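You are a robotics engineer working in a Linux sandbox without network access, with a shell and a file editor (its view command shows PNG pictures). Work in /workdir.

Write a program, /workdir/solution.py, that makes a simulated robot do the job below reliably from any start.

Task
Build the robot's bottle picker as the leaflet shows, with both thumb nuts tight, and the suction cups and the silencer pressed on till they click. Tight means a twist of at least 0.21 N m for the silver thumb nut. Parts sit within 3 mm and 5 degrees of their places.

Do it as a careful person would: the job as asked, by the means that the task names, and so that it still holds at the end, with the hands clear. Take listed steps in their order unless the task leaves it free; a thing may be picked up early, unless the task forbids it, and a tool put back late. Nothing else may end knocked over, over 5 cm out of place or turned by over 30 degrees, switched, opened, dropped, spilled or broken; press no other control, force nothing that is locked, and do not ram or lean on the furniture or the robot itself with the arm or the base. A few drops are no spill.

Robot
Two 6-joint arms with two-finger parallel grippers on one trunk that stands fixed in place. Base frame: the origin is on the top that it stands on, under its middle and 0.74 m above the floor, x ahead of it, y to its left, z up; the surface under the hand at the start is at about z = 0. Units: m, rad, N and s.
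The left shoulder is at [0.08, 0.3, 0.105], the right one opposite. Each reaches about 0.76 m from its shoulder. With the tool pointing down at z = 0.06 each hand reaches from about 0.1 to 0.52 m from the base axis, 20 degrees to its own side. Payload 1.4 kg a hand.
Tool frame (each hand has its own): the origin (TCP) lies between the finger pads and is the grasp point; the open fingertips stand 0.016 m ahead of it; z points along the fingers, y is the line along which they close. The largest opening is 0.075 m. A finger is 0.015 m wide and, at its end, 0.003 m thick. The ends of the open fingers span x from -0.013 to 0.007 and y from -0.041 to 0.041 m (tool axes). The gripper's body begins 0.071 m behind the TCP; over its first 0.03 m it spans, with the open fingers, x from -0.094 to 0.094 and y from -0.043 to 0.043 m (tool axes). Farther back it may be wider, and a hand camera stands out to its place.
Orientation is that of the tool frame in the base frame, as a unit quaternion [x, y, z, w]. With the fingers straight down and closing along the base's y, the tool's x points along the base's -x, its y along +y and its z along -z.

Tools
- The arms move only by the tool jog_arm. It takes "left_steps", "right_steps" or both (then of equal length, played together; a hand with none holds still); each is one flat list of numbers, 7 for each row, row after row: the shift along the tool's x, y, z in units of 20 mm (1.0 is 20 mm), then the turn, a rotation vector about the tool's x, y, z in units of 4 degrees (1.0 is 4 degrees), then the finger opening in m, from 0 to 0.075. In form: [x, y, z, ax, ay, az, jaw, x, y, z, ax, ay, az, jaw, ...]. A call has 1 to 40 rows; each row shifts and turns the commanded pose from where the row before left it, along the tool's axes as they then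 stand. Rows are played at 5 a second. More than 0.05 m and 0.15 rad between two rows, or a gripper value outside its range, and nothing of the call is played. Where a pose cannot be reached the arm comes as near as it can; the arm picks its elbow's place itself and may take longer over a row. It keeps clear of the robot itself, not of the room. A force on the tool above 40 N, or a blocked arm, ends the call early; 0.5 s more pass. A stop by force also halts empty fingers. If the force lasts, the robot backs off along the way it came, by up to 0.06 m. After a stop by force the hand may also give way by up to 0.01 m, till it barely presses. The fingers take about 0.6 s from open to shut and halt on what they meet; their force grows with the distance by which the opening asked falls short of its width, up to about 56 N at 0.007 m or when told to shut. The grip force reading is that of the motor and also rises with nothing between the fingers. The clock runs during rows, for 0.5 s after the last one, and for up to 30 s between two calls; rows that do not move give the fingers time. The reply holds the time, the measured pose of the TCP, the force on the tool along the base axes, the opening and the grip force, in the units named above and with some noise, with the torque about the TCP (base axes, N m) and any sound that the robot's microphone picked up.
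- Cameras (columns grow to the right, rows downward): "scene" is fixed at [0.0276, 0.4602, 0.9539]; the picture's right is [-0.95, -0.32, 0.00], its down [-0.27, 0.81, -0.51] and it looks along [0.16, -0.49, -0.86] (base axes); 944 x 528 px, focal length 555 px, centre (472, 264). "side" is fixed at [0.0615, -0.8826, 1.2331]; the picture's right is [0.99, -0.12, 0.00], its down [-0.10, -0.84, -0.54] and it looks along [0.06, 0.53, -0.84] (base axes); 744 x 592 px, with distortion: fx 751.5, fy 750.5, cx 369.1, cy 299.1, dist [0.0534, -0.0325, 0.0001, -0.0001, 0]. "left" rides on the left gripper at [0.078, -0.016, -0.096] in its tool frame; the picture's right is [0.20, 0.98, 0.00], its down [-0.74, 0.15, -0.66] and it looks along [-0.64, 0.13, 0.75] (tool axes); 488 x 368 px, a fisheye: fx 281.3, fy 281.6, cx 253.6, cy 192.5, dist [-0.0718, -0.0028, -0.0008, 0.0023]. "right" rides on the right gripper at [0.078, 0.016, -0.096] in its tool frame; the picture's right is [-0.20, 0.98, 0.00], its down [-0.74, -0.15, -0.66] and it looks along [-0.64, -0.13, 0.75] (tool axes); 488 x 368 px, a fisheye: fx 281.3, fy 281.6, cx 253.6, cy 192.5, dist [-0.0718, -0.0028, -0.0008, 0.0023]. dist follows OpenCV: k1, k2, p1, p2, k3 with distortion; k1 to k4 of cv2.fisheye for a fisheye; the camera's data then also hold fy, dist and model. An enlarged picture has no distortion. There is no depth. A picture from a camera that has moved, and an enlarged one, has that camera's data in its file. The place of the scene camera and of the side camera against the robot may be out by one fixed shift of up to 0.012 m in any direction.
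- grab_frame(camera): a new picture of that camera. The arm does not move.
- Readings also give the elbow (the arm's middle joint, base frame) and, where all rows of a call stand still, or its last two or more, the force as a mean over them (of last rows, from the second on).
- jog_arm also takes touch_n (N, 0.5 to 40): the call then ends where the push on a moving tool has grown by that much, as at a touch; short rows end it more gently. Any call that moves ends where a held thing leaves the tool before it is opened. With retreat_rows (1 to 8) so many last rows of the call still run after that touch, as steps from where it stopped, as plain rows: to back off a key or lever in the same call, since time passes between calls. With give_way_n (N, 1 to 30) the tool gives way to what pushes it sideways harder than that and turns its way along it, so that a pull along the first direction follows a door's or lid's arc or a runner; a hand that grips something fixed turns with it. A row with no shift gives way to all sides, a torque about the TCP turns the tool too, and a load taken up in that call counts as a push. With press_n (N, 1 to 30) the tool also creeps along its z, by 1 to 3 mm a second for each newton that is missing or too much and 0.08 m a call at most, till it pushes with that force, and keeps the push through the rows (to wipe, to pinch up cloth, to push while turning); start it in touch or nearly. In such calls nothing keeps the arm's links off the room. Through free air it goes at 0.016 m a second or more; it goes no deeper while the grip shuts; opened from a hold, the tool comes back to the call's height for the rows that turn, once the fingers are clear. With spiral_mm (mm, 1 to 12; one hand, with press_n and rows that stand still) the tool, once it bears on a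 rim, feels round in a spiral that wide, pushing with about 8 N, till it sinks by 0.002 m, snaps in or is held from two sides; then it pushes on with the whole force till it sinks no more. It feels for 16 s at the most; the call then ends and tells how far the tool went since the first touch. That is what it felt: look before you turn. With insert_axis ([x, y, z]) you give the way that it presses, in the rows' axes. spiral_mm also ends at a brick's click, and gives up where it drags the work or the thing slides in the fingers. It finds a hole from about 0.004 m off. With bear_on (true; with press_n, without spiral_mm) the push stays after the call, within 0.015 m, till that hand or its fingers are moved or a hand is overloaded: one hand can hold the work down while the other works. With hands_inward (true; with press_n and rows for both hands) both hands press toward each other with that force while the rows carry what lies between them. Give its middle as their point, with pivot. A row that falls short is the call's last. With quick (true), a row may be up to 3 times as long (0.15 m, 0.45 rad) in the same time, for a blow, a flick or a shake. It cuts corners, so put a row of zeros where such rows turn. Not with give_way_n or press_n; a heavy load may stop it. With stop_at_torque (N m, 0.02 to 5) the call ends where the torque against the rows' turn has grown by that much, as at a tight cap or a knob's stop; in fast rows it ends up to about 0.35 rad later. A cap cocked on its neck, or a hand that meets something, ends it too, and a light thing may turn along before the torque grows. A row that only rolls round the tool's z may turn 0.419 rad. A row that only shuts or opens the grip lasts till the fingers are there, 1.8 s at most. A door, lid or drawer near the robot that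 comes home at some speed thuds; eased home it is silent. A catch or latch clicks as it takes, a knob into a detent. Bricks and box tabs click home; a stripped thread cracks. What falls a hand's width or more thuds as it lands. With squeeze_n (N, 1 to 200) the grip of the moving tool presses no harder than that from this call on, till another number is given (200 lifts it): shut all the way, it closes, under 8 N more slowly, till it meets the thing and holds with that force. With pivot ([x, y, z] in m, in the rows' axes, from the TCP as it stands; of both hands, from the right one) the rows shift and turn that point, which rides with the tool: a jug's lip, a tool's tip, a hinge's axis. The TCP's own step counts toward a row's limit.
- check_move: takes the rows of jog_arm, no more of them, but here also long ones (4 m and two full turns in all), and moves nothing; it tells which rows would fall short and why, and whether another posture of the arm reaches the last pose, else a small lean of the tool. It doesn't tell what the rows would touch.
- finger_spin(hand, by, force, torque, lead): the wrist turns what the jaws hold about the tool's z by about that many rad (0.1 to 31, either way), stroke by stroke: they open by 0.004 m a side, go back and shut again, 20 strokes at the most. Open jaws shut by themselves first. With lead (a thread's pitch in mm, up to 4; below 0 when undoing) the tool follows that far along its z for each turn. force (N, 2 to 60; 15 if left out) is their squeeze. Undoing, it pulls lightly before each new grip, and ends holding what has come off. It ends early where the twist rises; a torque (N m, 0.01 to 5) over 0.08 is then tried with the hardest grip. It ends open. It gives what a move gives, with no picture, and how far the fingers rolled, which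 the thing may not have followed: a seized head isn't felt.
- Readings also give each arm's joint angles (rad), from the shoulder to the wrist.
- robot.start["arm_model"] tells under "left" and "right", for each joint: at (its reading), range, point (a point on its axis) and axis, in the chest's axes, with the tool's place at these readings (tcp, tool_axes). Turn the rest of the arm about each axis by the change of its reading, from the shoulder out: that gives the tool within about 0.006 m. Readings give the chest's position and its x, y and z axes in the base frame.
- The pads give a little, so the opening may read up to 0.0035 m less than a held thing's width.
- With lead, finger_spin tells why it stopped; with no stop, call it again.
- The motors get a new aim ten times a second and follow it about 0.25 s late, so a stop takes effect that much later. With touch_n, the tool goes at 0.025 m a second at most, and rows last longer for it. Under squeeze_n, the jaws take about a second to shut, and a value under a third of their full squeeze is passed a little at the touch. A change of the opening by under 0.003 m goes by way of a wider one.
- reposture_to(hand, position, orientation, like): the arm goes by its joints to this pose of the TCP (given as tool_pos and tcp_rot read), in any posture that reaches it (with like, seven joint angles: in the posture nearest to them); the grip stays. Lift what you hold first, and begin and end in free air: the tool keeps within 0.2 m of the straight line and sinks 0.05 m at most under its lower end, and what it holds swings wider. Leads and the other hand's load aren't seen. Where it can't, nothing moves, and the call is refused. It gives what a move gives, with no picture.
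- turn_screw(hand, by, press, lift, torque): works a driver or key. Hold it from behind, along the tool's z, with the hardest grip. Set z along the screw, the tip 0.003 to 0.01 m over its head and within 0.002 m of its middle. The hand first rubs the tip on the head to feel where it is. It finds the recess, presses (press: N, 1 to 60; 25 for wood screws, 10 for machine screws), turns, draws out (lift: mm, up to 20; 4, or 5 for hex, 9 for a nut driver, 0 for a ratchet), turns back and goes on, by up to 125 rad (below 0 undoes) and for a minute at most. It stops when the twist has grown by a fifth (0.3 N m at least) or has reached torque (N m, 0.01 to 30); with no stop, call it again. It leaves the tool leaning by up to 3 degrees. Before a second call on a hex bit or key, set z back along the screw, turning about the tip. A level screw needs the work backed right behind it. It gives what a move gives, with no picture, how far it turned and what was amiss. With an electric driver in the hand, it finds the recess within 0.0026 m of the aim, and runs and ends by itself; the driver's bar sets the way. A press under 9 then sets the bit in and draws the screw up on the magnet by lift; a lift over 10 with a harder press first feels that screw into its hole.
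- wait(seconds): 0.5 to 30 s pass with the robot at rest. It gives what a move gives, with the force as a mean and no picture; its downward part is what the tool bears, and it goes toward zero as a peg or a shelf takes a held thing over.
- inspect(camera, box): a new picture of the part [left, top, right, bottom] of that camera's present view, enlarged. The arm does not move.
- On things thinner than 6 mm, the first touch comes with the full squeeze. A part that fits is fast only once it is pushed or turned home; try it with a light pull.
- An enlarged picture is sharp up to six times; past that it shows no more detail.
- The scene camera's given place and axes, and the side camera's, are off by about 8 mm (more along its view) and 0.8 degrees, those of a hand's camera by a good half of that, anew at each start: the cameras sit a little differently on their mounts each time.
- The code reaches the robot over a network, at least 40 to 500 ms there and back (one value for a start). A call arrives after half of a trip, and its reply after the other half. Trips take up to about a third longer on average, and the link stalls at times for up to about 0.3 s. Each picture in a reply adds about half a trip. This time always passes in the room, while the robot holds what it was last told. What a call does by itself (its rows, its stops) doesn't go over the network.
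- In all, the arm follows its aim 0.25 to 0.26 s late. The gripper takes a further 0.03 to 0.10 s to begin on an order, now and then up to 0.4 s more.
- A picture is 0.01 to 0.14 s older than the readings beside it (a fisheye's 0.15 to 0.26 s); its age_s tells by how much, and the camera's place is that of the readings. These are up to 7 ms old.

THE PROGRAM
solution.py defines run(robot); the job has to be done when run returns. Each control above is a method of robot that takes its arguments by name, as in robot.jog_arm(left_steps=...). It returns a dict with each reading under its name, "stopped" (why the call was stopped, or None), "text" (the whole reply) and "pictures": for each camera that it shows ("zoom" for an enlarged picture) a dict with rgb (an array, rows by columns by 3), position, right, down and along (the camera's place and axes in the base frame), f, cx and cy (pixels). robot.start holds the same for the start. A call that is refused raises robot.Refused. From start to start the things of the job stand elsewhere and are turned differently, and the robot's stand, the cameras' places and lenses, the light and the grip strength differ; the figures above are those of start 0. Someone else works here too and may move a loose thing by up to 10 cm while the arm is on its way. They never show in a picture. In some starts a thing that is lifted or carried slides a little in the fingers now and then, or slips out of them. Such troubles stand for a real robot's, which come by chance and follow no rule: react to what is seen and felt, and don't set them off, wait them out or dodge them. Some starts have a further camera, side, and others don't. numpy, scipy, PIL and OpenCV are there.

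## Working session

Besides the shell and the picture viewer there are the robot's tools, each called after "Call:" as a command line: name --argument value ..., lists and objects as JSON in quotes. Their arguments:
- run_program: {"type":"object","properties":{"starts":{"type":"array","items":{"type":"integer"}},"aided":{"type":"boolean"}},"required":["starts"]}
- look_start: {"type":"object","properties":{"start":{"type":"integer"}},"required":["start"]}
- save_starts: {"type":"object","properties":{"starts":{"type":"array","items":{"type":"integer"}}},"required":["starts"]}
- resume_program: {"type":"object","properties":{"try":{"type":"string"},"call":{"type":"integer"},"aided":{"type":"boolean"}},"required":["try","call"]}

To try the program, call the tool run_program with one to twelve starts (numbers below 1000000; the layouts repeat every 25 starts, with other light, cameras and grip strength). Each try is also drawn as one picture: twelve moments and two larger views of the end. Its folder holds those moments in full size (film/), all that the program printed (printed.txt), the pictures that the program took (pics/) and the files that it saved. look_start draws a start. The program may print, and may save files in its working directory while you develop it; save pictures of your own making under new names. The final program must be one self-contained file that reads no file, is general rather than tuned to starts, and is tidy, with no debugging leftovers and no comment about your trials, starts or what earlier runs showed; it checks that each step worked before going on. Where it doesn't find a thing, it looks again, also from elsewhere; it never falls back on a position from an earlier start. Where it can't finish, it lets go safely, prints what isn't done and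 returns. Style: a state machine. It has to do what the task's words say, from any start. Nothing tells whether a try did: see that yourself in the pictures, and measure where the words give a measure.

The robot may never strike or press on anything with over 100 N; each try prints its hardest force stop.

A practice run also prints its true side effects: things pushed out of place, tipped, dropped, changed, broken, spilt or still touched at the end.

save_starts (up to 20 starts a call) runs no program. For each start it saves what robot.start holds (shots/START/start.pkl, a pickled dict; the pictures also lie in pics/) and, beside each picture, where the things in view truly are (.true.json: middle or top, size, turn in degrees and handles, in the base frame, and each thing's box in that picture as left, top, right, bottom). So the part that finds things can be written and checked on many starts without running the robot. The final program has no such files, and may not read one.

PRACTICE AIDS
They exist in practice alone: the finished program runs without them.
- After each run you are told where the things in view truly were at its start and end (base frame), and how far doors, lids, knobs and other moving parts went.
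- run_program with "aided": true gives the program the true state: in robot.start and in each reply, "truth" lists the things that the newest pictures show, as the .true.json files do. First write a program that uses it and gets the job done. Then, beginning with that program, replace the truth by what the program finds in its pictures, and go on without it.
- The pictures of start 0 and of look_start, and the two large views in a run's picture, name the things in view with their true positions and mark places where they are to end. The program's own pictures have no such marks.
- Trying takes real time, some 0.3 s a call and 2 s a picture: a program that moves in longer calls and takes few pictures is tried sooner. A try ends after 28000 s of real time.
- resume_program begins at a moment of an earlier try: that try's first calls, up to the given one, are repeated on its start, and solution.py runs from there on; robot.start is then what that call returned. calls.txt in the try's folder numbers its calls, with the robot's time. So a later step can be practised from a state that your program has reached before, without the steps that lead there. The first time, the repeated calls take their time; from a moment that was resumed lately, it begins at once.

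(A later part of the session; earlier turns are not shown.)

```bash
cd /workdir && cat src/e_world.py
```

```text
# ----------------------------------------------------------------------------------- the table's state

class Part:
    """A loose, held or fitted part and where it is believed to be."""

    def __init__(self, shape, T):
        self.shape, self.state, self.tries = shape, "loose", 0
        self.put(T)

    def put(self, T):
        self.T, self.solids = T, [solid.at(T) for solid in self.shape.solids]
        self.middle = apply(T, UP * self.shape.height / 2)
        self.upright, self.top = T[2, 2] > UPRIGHT, max(solid.high[2] for solid in self.solids)
        self.floor = self.middle[2] - self.shape.resting(T) if self.shape in SMALL_PARTS else 0.0


class Site:
    """Where a part belongs, in mm. It first meets its mate `entry` above that, and is `caught` by it lower down."""

    def __init__(self, shape, x, y, z, entry, caught):
        self.shape, self.T, self.entry, self.caught = shape, shift(x * MM, y * MM, z * MM), entry * MM, caught * MM
        self.name, self.fast, self.part = f"{shape.name} at y = {y} mm", False, None

    def holds(self, P, up_to):
        """Whether a part at pose P is in this site, no higher than `up_to` above its seat."""
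        x, y, z = (P - self.T)[:3, 3]
        return np.hypot(x, y) < 3 * MM and -4 * MM < z < up_to and angle_between(P[:3, 2], UP) < 5 * DEG


class World:
    """Everything that stands on the table, and the leaflet's steps."""

    def __init__(self):
        self.leaflet = Part(LEAFLET, LEAFLET_REST)
        self.keeper = Part(KEEPER, KEEPER_REST)
        self.parts, self.fixed, self.plates = [self.keeper, self.leaflet], FIXTURE_SOLIDS, []
        self.sites = ([Site(STEM, 0, y, 32, 13, 3.5) for y in HOLES] + [Site(KEEPER, 0, 0, 49, 37.3, 3.5)]
                      + [Site(NUT, 0, y, 57, 8.5, 8.5) for y in STUDS] + [Site(SILENCER, PORT, 0, 34.3, 10.7, 7)]
                      + [Site(CUP, 0, y, 77.3, 9, 5.5) for y in HOLES])

    def add_robot(self, left_foot, right_foot):
        """Enters the feet of the arms and the mast that stands between them."""
        feet = levelled(left_foot), levelled(right_foot)
        base = blend(*feet, 0.5) @ shift(x=-0.06)
        mast = [rod((0, 0, 0), (0, 0, 0.09), 0.054), rod((0, 0, 0.05), (-0.16, 0, 0.55), 0.035)]
        self.plates = [box((-38, 38), (-102, 102), (0, 5)).at(foot) for foot in feet]
        self.fixed = (FIXTURE_SOLIDS + self.plates + [solid.at(base) for solid in mast]
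                      + [rod((0, 0, 0), (0, 0, 0.09), 0.048).at(foot) for foot in feet])

    def open_sites(self):
        """The sites of the leaflet's present step that are still empty."""
        sites = [site for site in self.sites if not site.part]
        return [site for site in sites if site.shape is sites[0].shape]

    def reopen(self, site):
        """Has the parts in a site and in its neighbours of the same kind seated once more."""
        for other in self.sites:
            if other.part and other.shape is site.shape and norm((other.T - site.T)[:3, 3]) < 0.06:
                other.part.state, other.part = "loose", None

    def loose(self, shapes):
        return [part for part in self.parts if part.shape in shapes and part.state == "loose"]

    def missing(self):
        return [shape for shape, count in SMALL_PARTS.items() if sum(p.shape is shape for p in self.parts) < count]

    def enter(self, part):
        """Notes a small part that was seen; it takes the place of whatever was believed to be there."""
        for old in self.loose(SMALL_PARTS):
            if norm((old.middle - part.middle)[:2]) < 0.021:
                self.parts.remove(old)
        self.parts.append(part)

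    @staticmethod
    def supposing(part, place, question):
        """The answer to a question if a part stood at another place."""
        T = part.T
        part.put(place)
        answer = question()
        part.put(T)
        return answer

    def solids(self, but=None):
        return self.fixed + [solid for part in self.parts if part is not but and part.state != "held"
                             for solid in part.solids]

    def decks(self):
        """The solids on whose top a part may have come to rest."""
        cups = [part.solids[-1] for part in self.parts if part.shape is CUP and part.state == "fitted"]
        return [TABLE] + FIXTURE_DECKS + self.plates + self.keeper.solids + cups

    def landmarks(self, eye, screens=()):
        """Visible edges of what stands in a known place."""
        edges = fixture_edges(eye)
        tables = [edges[~hidden(edges[:, :3], eye, [*screens, *self.solids()])]]
        for part in self.parts:
            if part.state == "fitted" or part.T is KEEPER_REST:
                tables.append(place_edges(part.T, seen_edges(part.shape, part.T, eye, [*screens, *self.solids(part)])))
        return np.vstack(tables)


# ------------------------------------------------------------------------------------ moving and looking

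HOLD_BIAS = 0.6 * MM  # a tall part in the fingers looks this much farther from the camera than it is


def ease(hand, T, margin=0.04, tool_points=None):
    """T, leaning away from the shoulder and rolled back as little as it takes to be within reach.

    With tool points, it is also shifted till they stay clear of the robot's body.
    """
    out, away = ((T - arm.model.foot)[:3, 3] * (1, 1, 0) for arm in (hand, hand.other))
    lean = rot_exp(unit(np.cross(out, UP)) * 2 * DEG)
    for _ in range(40):
        if tool_points is not None and hand.elbow_room(T, tool_points) < SAFE_ROOM:
            T = shift(*unit(min(out, away, key=norm)) * 0.004) @ T
        elif hand.model.margin(T) > margin:
            return T
        else:
            roll = hand.model.angles(T)[5]
            T = turned(T, lean) @ pose(rot_z(np.sign(roll) * (abs(roll) > 1.85) * 2 * DEG))
    return None


def straight_up(hand, T, height):
    """Poses that lead from T up to a height, as far as they are within reach."""
    path = [ease(hand, shift(z=z) @ T, 0.0) for z in np.linspace(0, max(height - T[2, 3], 0), 5)[1:]]
    return [P for P in path if P is not None]


def sweep(hand, A, B, height, tool_points):
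    """Poses from A up to a height, round the shoulder and down to B, as three legs; None if out of reach."""
    centre = hand.model.foot[:3, 3] * (1, 1, 0)

    def polar(T):
        x, y, z = T[:3, 3] - centre
        bearing = np.arctan2(y, x)
        tilt = swing(UP, rot_z(-bearing) @ -T[:3, 2])
        level = tilt.T @ rot_z(-bearing) @ T[:3, :3] @ FINGERS_DOWN
        return np.array([bearing, np.hypot(x, y), z, *rot_log(tilt)[:2], np.arctan2(level[1, 0], level[0, 0])])

    def cartesian(p):
        return pose(rot_z(p[0]) @ rot_exp([p[3], p[4], 0]) @ rot_z(p[5]) @ FINGERS_DOWN,
                    centre + rot_z(p[0]) @ (p[1], 0, p[2]))

    def leg(*corners):
        points = [corners[0]]
        for a, b in zip(corners, corners[1:]):
            d = b - a
            count = max(norm(d[:3] * (max(a[1], b[1]), 1, 1.5)) / 0.04, norm([d[3], d[4], d[0] + d[5]]) / 0.13)
            points += list(np.linspace(a, b, int(count + 1.999))[1:])
        return [ease(hand, cartesian(point), margin, tool_points) for point in points]

    margin = min(0.04, hand.model.margin(A), hand.model.margin(B)) - 0.005
    corners = np.repeat([polar(A), polar(B)], 3, 0)
    corners[1:5, 2] = np.maximum(corners[1:5, 2], height)
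    if abs(corners[0, 5] - corners[5, 5]) > 0.5:
        corners[2:4, 1] = np.maximum(corners[2:4, 1], 0.18)
    legs = leg(*corners[:2]), leg(*corners[1:5]), leg(*corners[4:])
    return None if any(T is None for poses in legs for T in poses) else legs


def travel(world, hand, goal, jaw=None, rest=2):
    """Moves a hand, with what it holds, over everything on the table to a pose."""
    solids, points = world.solids() + hand.other.body(), hand.points()
    wide = points if jaw is None else np.vstack([points, fingers_points(jaw)])
    hand.trim, T = np.eye(4), ease(hand, goal, 0.03, wide)

    def room(leg, tool_points, floor=0.0):
        skins = [hand.skin(P, tool_points) for P in leg + [blend(a, b, 0.5) for a, b in zip(leg, leg[1:])]]
        return min(min(clearance(skin, solids), skin[:, 2].min() - floor) for skin in skins)

    def give_up(reason):
        hand.failed_poses.append(goal)
        raise Trouble(f"the {hand.name} hand did not get through: {reason}")

    start, ways = hand.goal, []
    for height in np.arange(0.18 if hand.misgiving(goal) > 2 else 0.09, 0.32, 0.015):
        legs = T is not None and sweep(hand, start, T, height, wide)
        if legs:
            spare = min(room([start] + legs[0][1:], points) - min(room([start], points) - 3 * MM, 6 * MM),
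                        (room(legs[1], wide, STEM.height) - 0.018) / 2.5,
                        room(legs[2], wide) - min(room([T], wide) - 3 * MM, 6 * MM))
            ways.append((spare, legs))
            if spare >= 0:
                break
    spare, legs = max(ways, key=lambda way: way[0], default=(-1, None))
    if spare < -5 * MM:
        give_up("there is no free way")
    rise, onward = legs[0][1:], legs[1][1:] + legs[2][1:] or [T]
    if room([start], wide, STEM.height) < min(room([start], points), 0.01) and jaw is not None:
        stopped = hand.move(*rise) or hand.move(*onward, jaw=jaw, step=0.048, rest=rest)
    else:
        stopped = hand.move(*rise, *onward, jaw=jaw, step=0.048, rest=rest)
    if stopped or norm((hand.T - T)[:3, 3]) > 0.02:
        give_up(stopped or "it stayed short")
    hand.resync()


def park(world, hand):
    if not hand.parked:
        travel(world, hand, hand.parking, rest=0)


def sight(world, hand, point=None, span=None):
    """Takes a picture and fixes the hand's place by the fixture in it, or else by that in the whole view."""
    hand.trim, model = np.eye(4), hand.model
    view, screens = hand.look(point, span), hand.solids()
    if hand.held:
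        screens += [solid.at(hand.T @ hand.hold) for solid in hand.held.shape.solids]
    guess, (turn, move) = view.T, model.doubt(hand.angles)
    fit = locate_camera(view, lambda eye: world.landmarks(eye, screens), turn + 0.003, move + MM)
    dbg("sight", hand.name, fit.count, fit.support, untwist(inverse(guess) @ view.T) / MM)
    if fit.count > 45 and fit.support > 0.6:
        model.add_sighting(hand.angles, view.T, fit.information)
        model.solve()
        hand.trim = view.T @ inverse(hand.T @ model.mount)
    else:
        view.T = guess if point is None else sight(world, hand).T
    keep("view", T=view.T, edges=world.landmarks(view.eye, screens))
    return view


def calibrate(world, hand):
    """Teaches the arm model: first the camera against the fingers, then the arm against the fixture."""
    model = hand.model
    for jaw in (0.06, 0.02):
        hand.move(jaw=jaw, rest=4)
        view, outline = hand.look(apply(hand.T, (0, 0, -0.01)), 0.1), finger_edges(hand.opening)
        view.T = model.first_mount
        fit = locate_camera(view, lambda eye: outline, 0.007, 0.006)
        dbg("mount", fit.count, fit.support, untwist(inverse(model.first_mount) @ view.T) / MM)
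        if fit.support > 0.6:
            model.add_mount(view.T, fit.information)
    model.solve()
    marks, posts = world.landmarks(UP)[:, :3], []
    for x, y, z, roll in itertools.product((-0.17, -0.1, -0.03), np.arange(-0.3, 0.41, 0.05), (0.12, 0.15), (-1, 0, 1)):
        T = tool_pose((x, y, z), np.arctan2(y - model.base[1, 3], x - model.base[0, 3]) + 1.1 * roll)
        if (model.margin(T) > 0.03 and not hand.misgiving(T)
                and clearance(hand.skin(T, gripper_points(0.02)), world.solids()) > 0.025):
            hand.lens.T = T @ model.mount
            pixels = hand.lens.pixels(marks)
            posts.append(((hand.lens.inside(pixels, 25) & (pixels[:, 1] < hand.lens.centre[1])).sum(), T))
    posts = [T for count, T in sorted(posts, key=lambda post: -post[0]) if count > 0.4 * max(p[0] for p in posts)]
    angles, chosen = np.array([model.angles(T) for T in posts]) * (2, 1, 1, 1, 1, 0.5), [0]
    for _ in range(5):
        chosen.append(norm(angles[:, None] - angles[chosen]).min(1).argmax())
    for k in [0] + sorted(chosen[1:], key=lambda k: angles[k, 5]):
        travel(world, hand, ease(hand, posts[k], 0.04 if model.sightings else 0.2))
        sight(world, hand)
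    dbg("model", model.x / MM)
    if len(model.sightings) < 3:
        raise Trouble(f"the {hand.name} camera does not find the fixture")


def lookouts(world, hand, places, offset):
    """Poses from which a hand can look over the table, each with the places that it sees from there."""
    solids = world.solids() + hand.other.body()
    for bearing, out, roll in itertools.product(np.arange(-80 + offset, 131, 20) * DEG * hand.side,
                                                (0.2, 0.3, 0.38), (-1.4, 0, 1.4)):
        position = hand.model.foot[:3, 3] * (1, 1, 0) + rot_z(bearing) @ (out, 0, 0.16)
        T = ease(hand, tool_pose(position, bearing + roll))
        if T is not None and not hand.misgiving(T) and clearance(hand.skin(T, gripper_points(WIDE_OPEN)), solids) > 0.025:
            lens = hand.lens
            lens.T = T @ hand.model.mount
            seen = lens.inside(lens.pixels(places), 25) & (norm(places - lens.eye) < SIGHT_RANGE - 0.03)
            seen[seen] = ~hidden(places[seen], lens.eye, solids + [FIST.at(T)])
            yield hand, T, seen


def observe(world, hand, thorough, dismissed):
    """Enlarges whatever stands out in a hand's view, and enters the parts among it."""
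    def promising(place):
        return sum(norm(place - other) < 0.02 for other in dismissed) < 2

    view, screens, tried = sight(world, hand), hand.solids() + hand.other.body(), []
    while world.missing():
        solids = world.solids() + screens
        point = next((p for p in spot(view, solids, world.decks(), world.landmarks(view.eye), thorough)
                      if all(norm(p - q) > 0.025 for q in tried) and promising(p)), None)
        if point is None:
            break
        tried.append(point)
        find = identify(hand.look(point, 0.12), point, solids, point[2] - SPOT_HEIGHT, 0.028, world.missing())
        part = find.shape and Part(find.shape, find.T)
        if part and find.match > part.shape.least_match + 0.04 * (not part.upright) and promising(part.middle):
            world.enter(part)
        else:
            dismissed.append(point)


def measure_hold(hand, view):
    """Finds from the hand's own picture how the part sits in its fingers. Tells whether it was seen there."""
    shape, tool, screens = hand.held.shape, hand.T, hand.solids()

    def fitted(hold, turn, searches):
        T = tool @ hold
        for search in searches:
            T = locate_part(view, shape, T, (*turn, 0.003, 0.001, 0.003), screens, search, tool[:3, :3])[0]
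        return match(view, shape, T, screens), T

    score, T = fitted(hand.hold, (0.004, 0.004, 0.02), [0.004])
    results = [(score + 0.03, T), fitted(hand.hold, (0.02, 0.1, 0.02), [0.004, 0])]
    if max(score for score, _ in results) < shape.least_match + 0.1:
        wobbly = shape in (CUP, NUT) or abs(hand.hold[2, 2]) < 0.7
        sideways = unit(np.cross(hand.hold[:3, 2], (0, 1, 0)))
        askew = [rot_y(tilt * DEG) for tilt in (-20, -12, -5, 0, 5, 12, 20)]
        askew += [rot_exp(a * DEG * sideways) @ rot_y(b * DEG) for a in (-20, -10, 10, 20) for b in (-12, 0, 12) if wobbly]
        for slid, rotation in itertools.product((0, 0.007, 0.014), askew):
            score, T = fitted(shift(*slid * -tool[2, :3]) @ pose(rotation) @ hand.hold,
                              (0.1, 0.1, 0.1) if wobbly else (0.02, 0.1, 0.02), [0.008, 0])
            results.append((score - 0.03, T))
    score, T = max(results, key=lambda result: result[0])
    dbg("hold", shape.name, np.array([r[0] for r in results[:2]]), score, untwist(inverse(tool) @ T @ inverse(hand.hold)) / MM)
    keep("part", T=view.T, P=T, shape=shape.name, score=score, kind="hold")
    if score > 0.7 * shape.least_match:
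        hand.hold = shift(x=HOLD_BIAS * (shape in (STEM, SILENCER, CUP))) @ inverse(tool) @ T
    return score > 0.7 * shape.least_match


def look_at(world, hand, part):
    """Brings a loose part up to date with what a hand sees in its place. Tells whether a part is there."""
    solids, shape = hand.solids() + world.solids(part), part.shape
    view = sight(world, hand) if shape is KEEPER else hand.look(part.middle, 0.11)
    turn = (0.015, 0.015, 0.02) if part.upright else (0.05, 0.05, 0.1)
    T = locate_part(view, shape, part.T, (*turn, 0.01, 0.01, 0.0025), solids, 0.01)[0]
    score = match(view, shape, T, solids, 0.2)
    dbg("track", shape.name, score, untwist(T @ inverse(part.T))[:3] / DEG, (apply(T, UP * shape.height / 2) - part.middle) / MM)
    keep("part", T=view.T, P=T, shape=shape.name, score=score, kind="track")
    if shape is not KEEPER:
        find = identify(view, part.middle, solids, part.floor, 0.02, [shape])
        if find.shape and find.match > max(score, find.shape.least_match * (0.8 if find.shape is shape else 1)):
            _, score, shape, T = find
    if score < 0.72 * shape.least_match:
        return False
    part.shape = shape
    part.put(T)
    if shape is not KEEPER:
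        world.enter(part)
    return True


def look_at_site(world, hand, site, part):
    """The pose in which a hand sees the part in or on its site, or None."""
    view = sight(world, hand) if site.shape is KEEPER else sight(world, hand, part.middle, 0.12)
    solids, results = hand.solids() + world.solids(part), []
    for rise in (0, 0.6 * site.entry):
        T = locate_part(view, site.shape, shift(z=rise) @ site.T, (0.02, 0.02, 0.002, MM, MM, 0.004), solids, 0.004)[0]
        results.append((match(view, site.shape, T, solids) - 0.03 * (rise > 0), T))
    score, T = max(results, key=lambda result: result[0])
    dbg("check", site.name, score, untwist(inverse(site.T) @ T) / MM)
    keep("part", T=view.T, P=T, shape=site.shape.name, score=score, kind="check")
    return T if score > 0.8 * site.shape.least_match else None


def align_on(hand, shape, P, search):
    """Trims a hand's pose so that it sees the part, which the other hand holds, at P."""
    middle = UP * shape.height / 2
    view, screens = hand.look(apply(P, middle), 0.07 + 2 * search), hand.solids() + hand.other.solids()
    seen = locate_part(view, shape, P, (0.02, 0.02, 0.02, 0.008, 0.008, 0.008), screens, search)[0]
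    offset = shift(*(apply(P, middle) - apply(seen, middle)))
    hand.trim, view.T = offset @ hand.trim, offset @ view.T
    score = match(view, shape, offset @ seen, hand.solids() + hand.other.solids())
    dbg("offer", offset[:3, 3] / MM, score)
    keep("part", T=view.T, P=offset @ seen, shape=shape.name, score=score, kind="offer")
    if score < 0.7 * shape.least_match:
        raise Trouble(f"the {hand.name} camera does not find the {shape.name} in the other hand")


def drawn_in(hold, grip):
    """A part's pose in the tool frame after the pads have drawn it to their middle.

    They set a slender part square; one that they meet far askew on a wide rim stays so.
    """
    contact, axis = apply(hold, UP * grip.z), hold[:3, 2]
    stays_askew = abs(axis[1]) > (0.7 if grip.width < 0.02 else 0.2)
    return shift(y=-contact[1]) @ turned(hold, swing(axis, axis * (1, stays_askew, 1)), contact)


def close_on(hand, part, P, grip):
    """Shuts a hand on a part at pose P."""
    hand.move(jaw=0, rest=3)
    dbg("shut", hand.opening / MM, hand.read("force"))
    if not -5 * MM < hand.opening - grip.width < 3 * MM:
        hand.move(jaw=grip.opening, rest=3)
        raise Trouble(f"the {hand.name} hand did not get the {part.shape.name}")
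    hand.held, hand.hold, part.state = part, drawn_in(inverse(hand.T) @ P, grip), "held"
    hand.fumbles = 0


def pull_clear(world, hand):
    """Draws a part that was taken under an overhang out sideways, till its way up is free."""
    solids, points = world.solids(), hand.skin(hand.goal, hand.points())
    needed = min(clearance(points, solids) - MM, 0)
    for length, angle in itertools.product(np.arange(0, 0.045, 0.005), ALL_ROUND):
        aside = rot_z(angle)[0] * length
        way = np.vstack([np.linspace(0 * aside, aside, 4), np.linspace(aside, aside + 0.06 * UP, 10)])
        if clearance(np.vstack(points + way[:, None]), solids) >= needed:
            if length:
                hand.move(shift(*aside + 2 * MM * unit(aside)) @ hand.goal, step=0.004, rest=1, touch_n=8)
            return
```

```bash
cd /workdir && cat src/f_plan.py
```

```text
# ------------------------------------------------------------------------------------------ planning
# Costs are in rough units of risk: one is about that of setting a part down and taking it up again.

Grasp = namedtuple("Grasp", "cost hand part T grip")
Route = namedtuple("Route", "cost state T aim")
ALL_ROUND = np.arange(0, 360, 15) * DEG
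LEANS = np.array([0, 15, -15, 25, -25, 35, -35]) * DEG
OPEN_TO_LEAVE, OVER, STAND_OFF = 0.01, 0.023, 0.06


def cheapest(options):
    return min((option for option in options if option), key=lambda option: option[0], default=None)


def rate(hand, T, opening, solids, rise, roll=0.0):
    """The cost of working at a tool pose, together with that pose; None if it is out of reach or too tight."""
    margin, misgiving = min(hand.model.margin(T), hand.model.margin(shift(z=rise) @ T)), hand.misgiving(T)
    if margin < 0.04 or misgiving > 6.5:
        return None
    points = gripper_points(opening)
    skin = hand.skin(T, points)
    gap = min(clearance(skin, solids), skin[2 * len(FINGER_POINTS):, 2].min() - 4 * MM,
              hand.elbow_room(T, points) + 3 * MM)
    if gap < 0:
        return None
    turned_by = abs(hand.model.angles(T)[5] - roll)
    return 2 * np.exp(-gap / 0.007) + 0.5 * np.exp(-margin / 0.12) + 0.06 * turned_by + misgiving, T


def comes_down(T, opening, solids):
    """Whether the open fingers get straight down to a pose."""
    fingers = apply(T, fingers_points(opening))
    return clearance(np.vstack([fingers + z * UP for z in np.arange(0, 0.04, 0.005)]), solids) > 0


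def grasps(world, hand, part, cramped):
    """The ways for a hand to take a part, the best first. For a cramped spot, less sure ones are tried."""
    shape, solids, options = part.shape, world.solids(part), []
    axis = part.T[:3, 1 if shape is KEEPER else 2]
    grips, yaws = [shape.grip], np.arctan2(axis[1], axis[0]) + np.array([0, np.pi])
    skews, asides, cants = [0], [(0, 0)], [0]
    if abs(axis[2]) > UPRIGHT:
        grips, yaws = [shape.grip if part.upright else shape.low_grip], ALL_ROUND
    elif shape is not KEEPER:
        grips = [shape.low_grip, shape.grip] + [shape.end_grip] * cramped
        skews, asides = (0, 0.4, -0.4), [(0, 0), (0, 5), (0, -5)]
    if cramped and shape is not KEEPER:
        grips = [grip._replace(slack=9 * MM) for grip in grips]
        asides, cants = [(0, 0), (0, 2.5), (0, -2.5), (4, 0), (-4, 0)], (0, 0.3, -0.3)
    for grip, yaw, lean, skew, cant, aside, shallower in itertools.product(grips, yaws, LEANS, skews, cants,
                                                                           np.multiply(asides, MM), (0, 0.004)):
        T = tool_pose(apply(part.T, UP * grip.z), yaw + grip.yaw + skew, lean) @ pose(rot_x(cant))
        T = T @ shift(*aside, -min(grip.ahead + shallower, 0.012))
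        T[2, 3] += max(0, part.floor - apply(T, fingers_points(grip.opening))[:, 2].min())
        rated = rate(hand, T, grip.opening, solids, 0.025)
        if rated and (not cramped or comes_down(T, grip.opening, solids + part.solids)):
            awkward = 2.5 * abs(lean) + 4 * abs(skew) + 5 * abs(cant) + 250 * norm(aside) + 300 * shallower
            options.append(Grasp(rated[0] + awkward + grip.yaw, hand, part, T, grip))
    eyes = np.array([(grasp.T @ hand.model.mount)[:3, 3] + 0.04 * UP for grasp in options])
    return sorted((grasp._replace(cost=grasp.cost + 1.5 * blind)
                   for grasp, blind in zip(options, hidden(eyes, part.middle, solids))), key=lambda grasp: grasp.cost)


def viewpoint(world, hand, part, over, opening):
    """The pose from which to look at a part: the one `over` it, unless much of the part is hidden from there."""
    solids, points = world.solids(part), apply(part.T, part.shape.points)

    def unseen(T, fingers=()):
        lens = hand.lens
        lens.T = T @ hand.model.mount
        screens = solids + [solid.at(T) for solid in fingers]
        return np.mean(hidden(points, lens.eye, screens) | ~lens.inside(lens.pixels(points), 40))

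    if part.shape is KEEPER or unseen(over) < 0.3:
        return over
    options = [(12 * unseen(over), over)]
    for yaw, aside in itertools.product(ALL_ROUND, level_grid((-0.045, 0.05), (-0.045, 0.05), 0.045)):
        rated = rate(hand, tool_pose(np.r_[part.middle[:2], part.top + 0.05] + aside, yaw), opening, solids, 0)
        if rated:
            options.append((2 * rated[0] + 12 * unseen(rated[1], gripper_solids(opening)), rated[1]))
    return cheapest(options)[1]


def followed(grasp, before):
    """The tool pose of a grasp after its part has moved a little from a pose; None if that is too far."""
    after, k = grasp.part.T, 1 if grasp.part.shape is KEEPER else 2
    old, new = (apply(P, UP * grasp.grip.z) for P in (before, after))
    turn = np.eye(3) if abs(before[2, k]) > UPRIGHT else swing(before[:3, k] * (1, 1, 0), after[:3, k] * (1, 1, 0))
    T = shift(*(new - old)) @ turned(grasp.T, turn, old)
    near = norm(new - old) < 0.012 and angle_between(before[:3, k], after[:3, k]) < 15 * DEG
    return T if near and grasp.hand.model.margin(T) > 0.02 else None


def placings(world, hand, part, hold, place, rise):
    """The costs and the tool poses with which a hand can put a part, held so, at a place."""
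    solids, opening = world.solids(part), part.shape.grip.width + OPEN_TO_LEAVE
    yaws, roll = (0, np.pi) if part.shape is KEEPER else ALL_ROUND, 1.2 if part.shape is NUT else 0.0
    poses = [place @ pose(rot_z(yaw)) @ inverse(hold) for yaw in yaws]
    return [rated for T in poses if (rated := rate(hand, T, opening, solids, rise, roll))]


def at_hand(hand, site):
    """Whether a site is about as near to this arm as to the other, or nearer."""
    own, other = (norm((site.T - arm.model.foot)[:2, 3]) for arm in (hand, hand.other))
    return own < other + 0.03


def slant(hold):
    """The angle between the fingers and the axis of the part in them."""
    return angle_between(hold[:3, 2], -UP)


def route_to_site(world, hand, part, hold):
    """Which site to take a part to. For a nut, the wrist needs room to turn there."""
    if slant(hold) > (6 if part.shape is NUT else 40) * DEG:
        return None
    routes = []
    for site in world.open_sites():
        options = placings(world, hand, part, hold, site.T, site.entry + 0.005)
        if part.shape is not NUT or at_hand(hand, site) or len(options) > len(ALL_ROUND) / 3:
            routes += [Route(cost - hand.side * site.T[1, 3], "align", T, site) for cost, T in options]
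    return cheapest(routes)


def free_spots(world, part, hands):
    """Roomy places on the table in easy reach of all the hands, the best first."""
    spots = TABLE.top(0.02, 0.1)
    stretch = np.max([abs(norm((spots - hand.model.foot[:3, 3])[:, :2]) - 0.3) for hand in hands], 0)
    spots, stretch = spots[stretch < 0.17], stretch[stretch < 0.17]
    room = np.min([solid.distance(spots + z * UP) for solid in world.solids(part) for z in (0.002, 0.02)], 0)
    cost = 2 * np.exp(-(room - part.shape.radius) / 0.02) + (stretch / 0.2) ** 2 + 1.5 * norm(spots)
    return [shift(*spots[k]) for k in np.argsort(cost)[:25] if room[k] > part.shape.radius + 0.008]


def route_to_table(world, hand, part, hold):
    """Where to stand a part so that one of the hands can take it on to a site."""
    if slant(hold) > 45 * DEG or part.shape is KEEPER:
        return None
    for taker in (hand, hand.other):
        if any(at_hand(taker, site) for site in world.open_sites()):
            for place in free_spots(world, part, (hand, taker)):
                rated = cheapest(placings(world, hand, part, hold, place, 0.015))
                if rated and world.supposing(part, place, lambda: best_grasp(world, taker, part, route_to_site)):
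                    return Route(rated[0] + 1, "set_down", rated[1], place)
    return None


def route_to_other_hand(world, giver, part, hold):
    """Where to hold a part up so that the other hand can take it by its top."""
    taker, shape, solids = giver.other, part.shape, world.solids(part)
    if shape is KEEPER or apply(inverse(hold), UP * shape.low_grip.ahead)[2] > shape.low_grip.z + 0.008:
        return None
    fingers = gripper_points(shape.grip.opening)
    top = UP * (shape.grip.z + shape.grip.ahead + (0.15 if hold[0, 2] > 0 else 0.19) * shape.height)
    takes = [tool_pose(top, yaw + np.arctan2(hold[1, 1], hold[1, 0])) for yaw in ALL_ROUND]
    takes = [(clearance(apply(hold @ take, fingers), gripper_solids(shape.low_grip.width) + BODY_SOLIDS), take)
             for take in takes]
    between, options = (giver.model.foot[:3, 3] + taker.model.foot[:3, 3]) / 2 * (1, 1, 0), []
    for y, z, yaw, lean in itertools.product((-0.07, 0, 0.07), (0.17, 0.24), ALL_ROUND[::2], np.arange(-45, 91, 15) * DEG):
        A = tool_pose(between + (0.19, y, z), yaw, lean)
        margin = min(giver.model.margin(A), giver.model.margin(A @ shift(z=-STAND_OFF)))
        for gap, take in takes:
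            if margin > 0.1 and gap > (0.5 if giver.held else 2) * MM:
                B = A @ hold @ take
                least = min(margin, taker.model.margin(B), taker.model.margin(B @ shift(z=-STAND_OFF)))
                if least > 0.1:
                    cost = 2 + 2 * np.exp(-gap / 0.007) + np.exp(-least / 0.2) + 0.3 * max(A[2, 2], B[2, 2])
                    options.append(Route(cost + giver.misgiving(A), "hand_over", A, take))
    for route in sorted(options, key=lambda route: route.cost):
        A, B = route.T, route.T @ hold @ route.aim
        skins = [hand.skin(T @ shift(z=-back), fingers) for hand, T in ((giver, A), (taker, B)) for back in (0, STAND_OFF)]
        if (all(clearance(skin, solids) > 0.025 and skin[:, 2].min() > STEM.height + 0.02 for skin in skins)
                and clearance(taker.skin(B, BODY_POINTS), giver.body(A)) > 0.012):
            return route
    return None


def route_to_free_spot(world, hand, part, hold):
    """Where to lay a part down, at the resting tilt nearest to how it sits in the fingers, with room round it."""
    shape = part.shape
    if shape is KEEPER:
        rated = cheapest(placings(world, hand, part, hold, KEEPER_REST, 0.02))
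    else:
        T = min((tool_pose((0, 0, 0), 0, lean) for lean in np.arange(-45, 46) * DEG),
                key=lambda T: abs(np.r_[0, shape.tilts] - angle_between((T @ hold)[:3, 2], UP)).min() + 0.5 * T[2, 2])
        x, y, z = apply(T @ hold, UP * shape.height / 2)
        T = shift(-x, -y, max(shape.resting(T @ hold) - z, -apply(T, FINGER_POINTS)[:, 2].min())) @ T
        opening, solids = np.ptp(apply(hold, shape.points)[:, 1]) + OPEN_TO_LEAVE, world.solids(part)
        rated = cheapest(rate(hand, place @ pose(rot_z(yaw)) @ T, opening, solids, 0.03, np.pi / 2)
                         for place in free_spots(world, part, [hand])[:12:2] for yaw in ALL_ROUND)
    return rated and Route(rated[0] + 3, "lay_down", rated[1], None)


ROUTES = (route_to_site, route_to_table, route_to_other_hand, route_to_free_spot)


def best_grasp(world, hand, part, route_to, cramped=False):
    """The best of a hand's grasps of a part after which that kind of route is open; its cost includes the route's."""
    routes = {}
    for grasp in grasps(world, hand, part, cramped):
        hold = drawn_in(inverse(grasp.T) @ part.T, grasp.grip)
        kind = (grasp.grip, *hold[:3, 2].round(1))
        if kind not in routes:
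            routes[kind] = route_to(world, hand, part, hold)
        if routes[kind] and hand.may_work_at(grasp.T, grasp.grip.opening, part.top + OVER - grasp.T[2, 3]):
            return grasp._replace(cost=grasp.cost + routes[kind].cost)
    return None


def next_grasp(world, hands, parts, busy):
    """Which of the parts to take next, and how. The hand that is busy already is favoured."""
    for way in [(route_to, False) for route_to in ROUTES] + [(route_to_free_spot, True)]:
        options = [grasp for part in parts for hand in hands if (grasp := best_grasp(world, hand, part, *way))]
        if options:
            return min(options, key=lambda g: g.cost - 0.4 * (g.hand is busy) - g.hand.side * g.part.middle[1])
    return None
```

```bash
cd /workdir && ls runs/025_start64 runs/025_start64/film runs/025_start64/pics | head -80; cat dev/show.py | head -40; sed -n 1,40p runs/025_start64/calls.txt | cut -c1-150 | tail -5
```

```text
runs/025_start64:
calls.txt
dbg.txt
film
film.png
keep.pkl
log.pkl
pics
printed.txt
snap.pkl
solution.py

runs/025_start64/film:
00_0s.png
01_32s.png
02_57s.png
03_83s.png
04_113s.png
05_147s.png
06_182s.png
07_231s.png
08_290s.png
09_370s.png
10_462s.png
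11_572s.png

runs/025_start64/pics:
220_zoom.json
220_zoom.png
222_zoom.json
222_zoom.png
231_zoom.json
231_zoom.png
242_zoom.json
242_zoom.png
246_zoom.json
246_zoom.png
256_zoom.json
256_zoom.png
270_zoom.json
270_zoom.png
273_zoom.json
273_zoom.png
279_zoom.json
279_zoom.png
281_zoom.json
281_zoom.png
284_zoom.json
284_zoom.png
295_zoom.json
295_zoom.png
296_right.json
296_right.png
304_zoom.json
304_zoom.png
309_zoom.json
309_zoom.png
316_zoom.json
316_zoom.png
"""show.py run cols scale calls...: pictures of those calls with the fits drawn in"""
from off import *
def show(run,calls,k=1):
    K=load(run,'keep.pkl') if os.path.exists(f'/workdir/runs/{run}/keep.pkl') else [];L=load(run);fs=files(run)
    idx=[n for n,name,*_ in L if name in('grab_frame','inspect')];S={s.name:s for s in(STEM,CUP,NUT,SILENCER,KEEPER)};ims=[]
    for c in calls:
        c=max(n for n in idx if n<=c);v=view(fs[idx.index(c)]);items=[]
        for n,tag,kw in K:
            if n==c and tag=="part" and kw["shape"]:
                v.T=kw['T'];items.append((place_edges(kw['P'],seen_edges(S[kw['shape']],kw['P'],v.eye,[])),(0,255,0)))
            if n==c and tag=='view' and 'edges' in kw:
                v.T=kw['T'];items.append((kw['edges'],(255,0,255)))
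        ims.append(draw(v,items,k))
    return ims
if __name__=='__main__':
    ims=[];lab=[]
    for a in sys.argv[3:]:
        if '_' in a: run=a
        else: ims+=show(run,[int(a)]);lab.append(run+' '+a)
    sheet(ims,'/workdir/pics/m1.png',int(sys.argv[1]),lab,float(sys.argv[2]))
36 69.3 s grab_frame
37 69.7 s inspect
38 70.2 s inspect
39 70.7 s inspect
40 71.1 s inspect
```

```bash
cd /workdir && cat src/b_shapes.py
```

```text
# ------------------------------------------------------------------------- shapes of parts and fixture
# An edge table has one row per sample: point (3), tangent (3), colour (3). The colour weights give a
# channel that is higher to the left of the tangent; zeros mean that any change of colour counts.

ANY = np.zeros(3)
LIGHT = np.ones(3) / 3
DARK = -LIGHT
YELLOW = np.array([0.6, 0.4, -1.0])


def ring_edge(centre, radius, count, colour=ANY):
    a = np.arange(count) * 2 * np.pi / count
    points = (np.array(centre) + radius * np.c_[np.cos(a), np.sin(a), 0 * a]) * MM
    return np.c_[points, -np.sin(a), np.cos(a), 0 * a, np.tile(colour, (count, 1))]


def line_edge(a, b, count, colour=ANY):
    a, b = np.array(a) * MM, np.array(b) * MM
    t = (np.arange(count)[:, None] + 1) / (count + 1)
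    return np.c_[a + t * (b - a), np.tile(np.r_[unit(b - a), colour], (count, 1))]


def border_edge(xs, ys, z, colour, spacing=9):
    corners = np.array([(xs[0], ys[0], z), (xs[1], ys[0], z), (xs[1], ys[1], z), (xs[0], ys[1], z)], float)
    return np.vstack([line_edge(a, b, int(norm(b - a) / spacing), colour)
                      for a, b in zip(corners, np.roll(corners, -1, 0))])


def far_side(border, eye):
    """The part of a top face's border that stands against the background."""
    return border[(np.cross(border[:, 3:6], UP) * unit(eye - border[:, :3])).sum(1) < -0.02]


def place_edges(T, edges):
    return np.c_[apply(T, edges[:, :3]), edges[:, 3:6] @ T[:3, :3].T, edges[:, 6:]]


class Grip(namedtuple("Grip", "width z ahead slack yaw", defaults=(16 * MM, 0.0))):
    """Where the pads meet a part: its width and height there, and how far that lies ahead of the TCP.

    The fingers come down wider by `slack`, and turned by `yaw` from closing across the part's axis.
    """

    @property
    def opening(self):
        return self.width + self.slack


class Lathe:
    """A turned part. Its frame has the origin in its foot and z along its axis; tables are (r, z) in mm.

    It is taken by `grip` when it stands and by `low_grip` when it lies at one of its `tilts`.
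    A picture has to match its edges by `least_match` to show it.
    """

    def __init__(self, name, outer, rings, hull, grip, low_grip, tilts, least_match, bore=(), rings_from_below=None):
        self.name, self.tilts, self.least_match = name, np.array(tilts) * DEG, least_match
        self.outer, self.bore = np.array(outer) * MM, np.reshape(bore, (-1, 2)) * MM
        self.radius, self.height = self.outer.max(0)
        self.grip, self.low_grip = Grip(*np.array(grip) * MM), Grip(*np.array(low_grip) * MM)
        self.end_grip = Grip(self.height, self.height / 2, 8 * MM, yaw=np.pi / 2)
        self.rings, self.rings_from_below = (np.vstack([ring_edge((0, 0, z), r, int(14 + 2.5 * r)) for r, z in table])
                                             for table in (rings, rings_from_below or rings))
        self.solids = [rod(UP * low * MM, UP * high * MM, r * MM) for r, low, high in hull]
        self.points = np.vstack([solid.corners[::2] for solid in self.solids])
        self.flanks = np.array([(*(a + t * (b - a)), (b[0] - a[0]) / (b[1] - a[1]))
                                for a, b in zip(self.outer, self.outer[1:]) if b[1] - a[1] > 2.5 * MM
                                for t in np.linspace(0, 1, int(norm(b - a) / (2 * MM)) + 2)[1:-1]])

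    def resting(self, rotation):
        """The height of its middle when it lies on the table, turned by a rotation."""
        r, z = self.outer.T
        return (r * np.hypot(*rotation[:2, 2]) - (z - self.height / 2) * rotation[2, 2]).max()

    def edges(self, eye):
        """Rims and silhouette as seen from a point given in the part's frame."""
        r, z, slope = self.flanks.T
        cosine = (r + slope * (eye[2] - z)) / (np.hypot(eye[0], eye[1]) + 1e-9)
        r, z, slope, cosine = (v[abs(cosine) < 0.9] for v in (r, z, slope, cosine))
        tables = [self.rings if eye[2] > 0 else self.rings_from_below]
        for side in (-1, 1):
            a = np.arctan2(eye[1], eye[0]) + side * np.arccos(cosine)
            out = np.c_[np.cos(a), np.sin(a)]
            tables.append(np.c_[out * r[:, None], z, unit(np.c_[out * slope[:, None], 1 + 0 * z]),
                                np.zeros((len(z), 3))])
        edges = np.vstack(tables)
        if self is STEM:  # its many rims would outweigh its flanks where they are seen edge-on
            edges = edges[abs((edges[:, 3:6] * unit(eye - edges[:, :3])).sum(1)) < 0.8]
        steps = np.linspace(0.6, 7.2, 30)[:, None] ** 2 * MM
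        ray = edges[:, None, :3] + unit(eye - edges[:, None, :3]) * steps
        r, z = np.hypot(ray[..., 0], ray[..., 1]), ray[..., 2]
        inside = r < np.interp(z, self.outer[:, 1], self.outer[:, 0], left=0, right=0) - 0.1 * MM
        if len(self.bore):
            hollow = r < np.interp(z, self.bore[:, 1], self.bore[:, 0]) + 0.1 * MM
            within = (z > 0) & (z < self.height)
            inside = np.where(hollow[:, :1], ~hollow & within, inside)
        return edges[~inside.any(1)]


STEM = Lathe("cup stem",
             [(5.4, 0), (6, 1), (6, 13), (11, 13), (11, 17), (7, 17), (7, 44.2), (6.2, 45.2), (4, 45.2),
              (4, 52.3), (2.8, 54.3)],
             rings=[(5.4, 0), (6, 5), (6, 7), (11, 13), (11, 17), (7, 17), (6.2, 45.2), (4, 45.2),
                    (2.8, 54.3), (1.75, 54.3)],
             hull=[(6, 0, 13), (11, 13, 17), (7, 17, 45), (4, 45, 54.3)],
             grip=(14, 31, 6), low_grip=(22, 15, 7), tilts=(98, 68), least_match=0.48)
SILENCER = Lathe("silencer",
                 [(4.2, 0), (5, 1), (5, 11), (9.3, 11), (9.3, 17.2), (8.9, 17.2), (8.9, 48), (7.25, 50.8)],
                 rings=[(4.2, 0), (9.3, 11.2), (8.9, 17.3), (7.25, 50.8)],
                 hull=[(5, 0, 11), (9.3, 11, 50.8)],
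                 grip=(18, 30, 6), low_grip=(18, 19, 8), tilts=(90, 180), least_match=0.62)
NUT = Lathe("thumb nut", [(8, 0), (8, 5.6), (13.9, 5.6), (13.9, 15.4), (13.2, 16)],
            rings=[(8, 0), (5.15, 0), (13.8, 5.7), (13.2, 16), (5.15, 16)],
            rings_from_below=[(8, 0), (5.15, 0), (8, 5.6), (13.2, 5.6), (13.8, 15.9)],
            hull=[(8, 0, 5.6), (14, 5.6, 16)],
            grip=(28, 11, 8), low_grip=(28, 9, 10), tilts=(42, 90, 180), least_match=0.6)
CUP = Lathe("suction cup", [(11, 0), (11, 10.3), (19.1, 15.1), (13.5, 19.4), (21.15, 26.7)],
            rings=[(11, 0), (4.4, 0), (19.1, 15.1), (21.15, 26.7), (10.55, 19.1), (4.4, 11.5)],
            hull=[(11, 0, 12), (21, 12, 26.7)],
            grip=(40, 19, 5), low_grip=(40, 17, 8), tilts=(62, 84, 180), least_match=0.68,
            bore=[(4.4, 0), (4.4, 11.5), (15.5, 15.1), (10.55, 19.1), (21.15, 26.7)])
SMALL_PARTS = {STEM: 6, NUT: 2, SILENCER: 1, CUP: 6}

HOLES = (-125, -75, -25, 25, 75, 125)
STUDS = (-175, 175)
PORT = 60
BAR_TOP = 45


class Plate:
    """The keeper plate. Its frame has the origin in the middle of its underside and y along it."""
    name, grip, height, least_match = "keeper plate", Grip(40 * MM, 4 * MM, 9.5 * MM), 8 * MM, 0.5
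    solids = [box((-19.7, 19.7), (-192.7, 192.7), (0, 7.7))]
    points = lattice((-20, 20), (-193, 193), (0, 8), 14)
    holes = np.vstack([ring_edge((0, y, 8), 7.7, 20, DARK) for y in HOLES]
                      + [ring_edge((0, y, 8), 4.6, 12, DARK) for y in STUDS])
    border = border_edge((-20, 20), (-193, 193), 8, LIGHT)

    def edges(self, eye):
        return np.vstack([self.holes, far_side(self.border, eye)])


class Card:
    """The leaflet on its stand. Its frame has the origin in the middle of its lower edge and y along it."""
    name, height = "leaflet", 0.0
    corners = np.array([(0, -210, 3), (149, -210, 265), (149, 210, 265), (0, 210, 3)])
    solids = [Solid(np.array([(x, y, z) for x, z in ((-3, 0), (149, 268), (192, 0)) for y in (-212, 212)]) * MM)]
    border = np.vstack([line_edge(a, b, 40, LIGHT) for a, b in zip(corners, np.roll(corners, -1, 0))])

    def edges(self, eye):
        return self.border


KEEPER, LEAFLET = Plate(), Card()
KEEPER_REST = shift(-105 * MM, 0, 12 * MM)
LEAFLET_REST = shift(165 * MM, 0, 0)

FIXTURE_RINGS = np.vstack(
    [ring_edge((0, y, BAR_TOP), 6.05, 20, DARK) for y in HOLES]
    + [ring_edge((0, y, 49), 9, 20, LIGHT) for y in STUDS]
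    + [ring_edge((PORT, 0, BAR_TOP), 12, 24, YELLOW), ring_edge((PORT, 0, BAR_TOP), 6.1, 12, -YELLOW)]
    + [ring_edge((x, y, 18), 6.3, 12, DARK) for x in (-35, 15) for y in (270, 320, 370)])
FIXTURE_BORDERS = np.vstack([
    border_edge((-26, 26), (-194.7, 194.7), BAR_TOP, DARK), border_edge((26, 81.8), (-29.8, 29.8), BAR_TOP, DARK),
    border_edge((-54.8, 54.8), (-74.7, 74.7), 7.5, YELLOW), border_edge((-55, 35), (250, 390), 18, LIGHT),
    border_edge((-133, -97), (312, 348), 15, LIGHT)])
FIXTURE_BORDERS = FIXTURE_BORDERS[box((24, 28), (-32, 32), (40, 50)).distance(FIXTURE_BORDERS[:, :3]) > 0]
FIXTURE_DECKS = [box((-25.7, 25.7), (-194.4, 194.4), (18, 44.7)), box((0, 81.5), (-29.5, 29.5), (18, 44.7)),
                 box((-54.5, 54.5), (-74.4, 74.4), (0, 7.2)), box((-54.7, 34.7), (250.3, 389.7), (0, 17.7)),
                 box((-132.7, -97.3), (312.3, 347.7), (0, 14.7))]
FIXTURE_SOLIDS = (
    FIXTURE_DECKS
    + [rod(UP * 7 * MM, UP * 18 * MM, 41 * MM), box((-22, 2), (230, 410), (0, 4)), box((-127, -103), (292, 368), (0, 4))]
    + [box((-135, -75), (y - 6, y + 6), (0, 11.7)) for y in (-149, 149)] + [box((-112, -98), (-149, 149), (0, 2))]
    + [rod((0, y * MM, 45 * MM), (0, y * MM, top * MM), r * MM) for y in STUDS for r, top in ((9.5, 48.7), (4, 66))])
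TABLE = box((-400, 395), (-700, 700), (-20, 0))


def fixture_edges(eye):
    return np.vstack([FIXTURE_RINGS, far_side(FIXTURE_BORDERS, eye)])


# The gripper, in the tool frame. A finger's y counts from its pad; rows are (z, back x, front x, thickness).
FINGER = [(14, -5.5, 5.44, 2.82), (-13.5, -26, 5.69, 7.62), (-51, -62, 6.03, 23.17), (-71, -92, 6, 25)]
FINGER_SOLIDS = {side: [Solid(np.array([(x, side * y, z + 1) for z, back, front, thick in pair
                                        for x in (back - 1, front + 1) for y in (0.3, thick + 1)]) * MM)
                        for pair in zip(FINGER, FINGER[1:])] for side in (-1, 1)}
PALM = box((-92, 8), (-50, 50), (-95, -62))
BODY = [((-97, 10), (-48, 48), (-104, -69)), ((20, 100), (-36, 36), (-125, -76)), ((-85, 0), (-40, 40), (-200, -104))]
BODY_SOLIDS = [box(*spans) for spans in BODY]
BODY_POINTS = np.vstack([lattice(*spans, 20) for spans in BODY])


def gripper_solids(opening):
    return [PALM] + [s.at(shift(y=side * opening / 2)) for side in (-1, 1) for s in FINGER_SOLIDS[side]]


FIST = Solid(np.vstack([solid.corners for solid in gripper_solids(0.03)]) + 0.006 * UP)


def finger_points():
    z, back, front, thick = np.transpose(FINGER[::-1])
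    return np.array([(x, y, level) for level in (16, 11, 6, 0, -7, -14, -22, -31, -41, -51, -61, -71)
                     for x in np.linspace(np.interp(level, z, back), 6, 3 + (16 - level) // 11)
                     for y in (0, np.interp(level, z, thick))]) * MM


FINGER_POINTS = finger_points()


def fingers_points(opening):
    finger = FINGER_POINTS + (0, opening / 2, 0)
    return np.vstack([finger, finger * (1, -1, 1)])


def gripper_points(opening):
    return np.vstack([fingers_points(opening), BODY_POINTS])


def finger_edges(opening):
    """The outline of both fingers as the hand's own camera sees it."""
    tip, knee, root = (np.array([front, thick + opening / 2 / MM, z]) for z, _, front, thick in FINGER[:3])
    mirror = np.array([1, -1, 1])
    spans = [(tip - (0, 1.7, 0), tip, 3), (tip, knee, 14), (knee, (knee + root) / 2, 12)]
    return np.vstack([line_edge(b, a, n, DARK) for a, b, n in spans]
                     + [line_edge(a * mirror, b * mirror, n, DARK) for a, b, n in spans])
```

```bash
cd /workdir && python3 - <<'E'
from PIL import Image
ims=[Image.open(f'runs/025_start64/{p}').convert('RGB') for p in ['film/09_370s.png','pics/220_zoom.png','pics/222_zoom.png','pics/231_zoom.png','pics/242_zoom.png','pics/246_zoom.png']]
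print([i.size for i in ims])
W=Image.new('RGB',(1500,1000))
W.paste(ims[0].resize((940,int(940*ims[0].size[1]/ims[0].size[0]))),(0,0))
for k,i in enumerate(ims[1:]):
    W.paste(i.resize((300,300)),(k*300,700))
W.save('pics/m1.png')
E
cat runs/025_start64/printed.txt | tail -30 | cut -c1-200; grep -n "" runs/025_start64/calls.txt | sed -n 184,216p
```

```text
[(640, 400), (488, 488), (488, 488), (488, 488), (488, 488), (488, 488)]
fetch: the fingers met something on their way down to the cup stem
fetch: the left hand did not get the cup stem
fetch: the fingers met something on their way down to the cup stem
The bottle picker is built.
184:184 357.8 s jog_arm
185:185 357.9 s inspect
186:186 364.4 s jog_arm
187:187 364.5 s inspect
188:188 369.6 s jog_arm
189:189 370.8 s jog_arm
190:190 371.9 s jog_arm
191:191 372.7 s reposture_to
192:192 373.6 s reposture_to
193:193 380.8 s jog_arm
194:194 386.8 s jog_arm
195:195 387.0 s inspect
196:196 394.0 s jog_arm
197:197 395.2 s jog_arm
198:198 397.6 s jog_arm
199:199 399.3 s jog_arm
200:200 400.7 s jog_arm
201:201 401.5 s reposture_to
202:202 402.4 s reposture_to
203:203 410.0 s jog_arm
204:204 414.6 s jog_arm
205:205 414.8 s inspect
206:206 419.4 s jog_arm
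207:207 425.2 s jog_arm
208:208 425.3 s inspect
209:209 433.4 s jog_arm
210:210 434.6 s jog_arm
211:211 435.8 s jog_arm
212:212 436.9 s jog_arm
213:213 437.8 s reposture_to
214:214 438.6 s reposture_to
215:215 442.0 s jog_arm
216:216 444.6 s jog_arm
```

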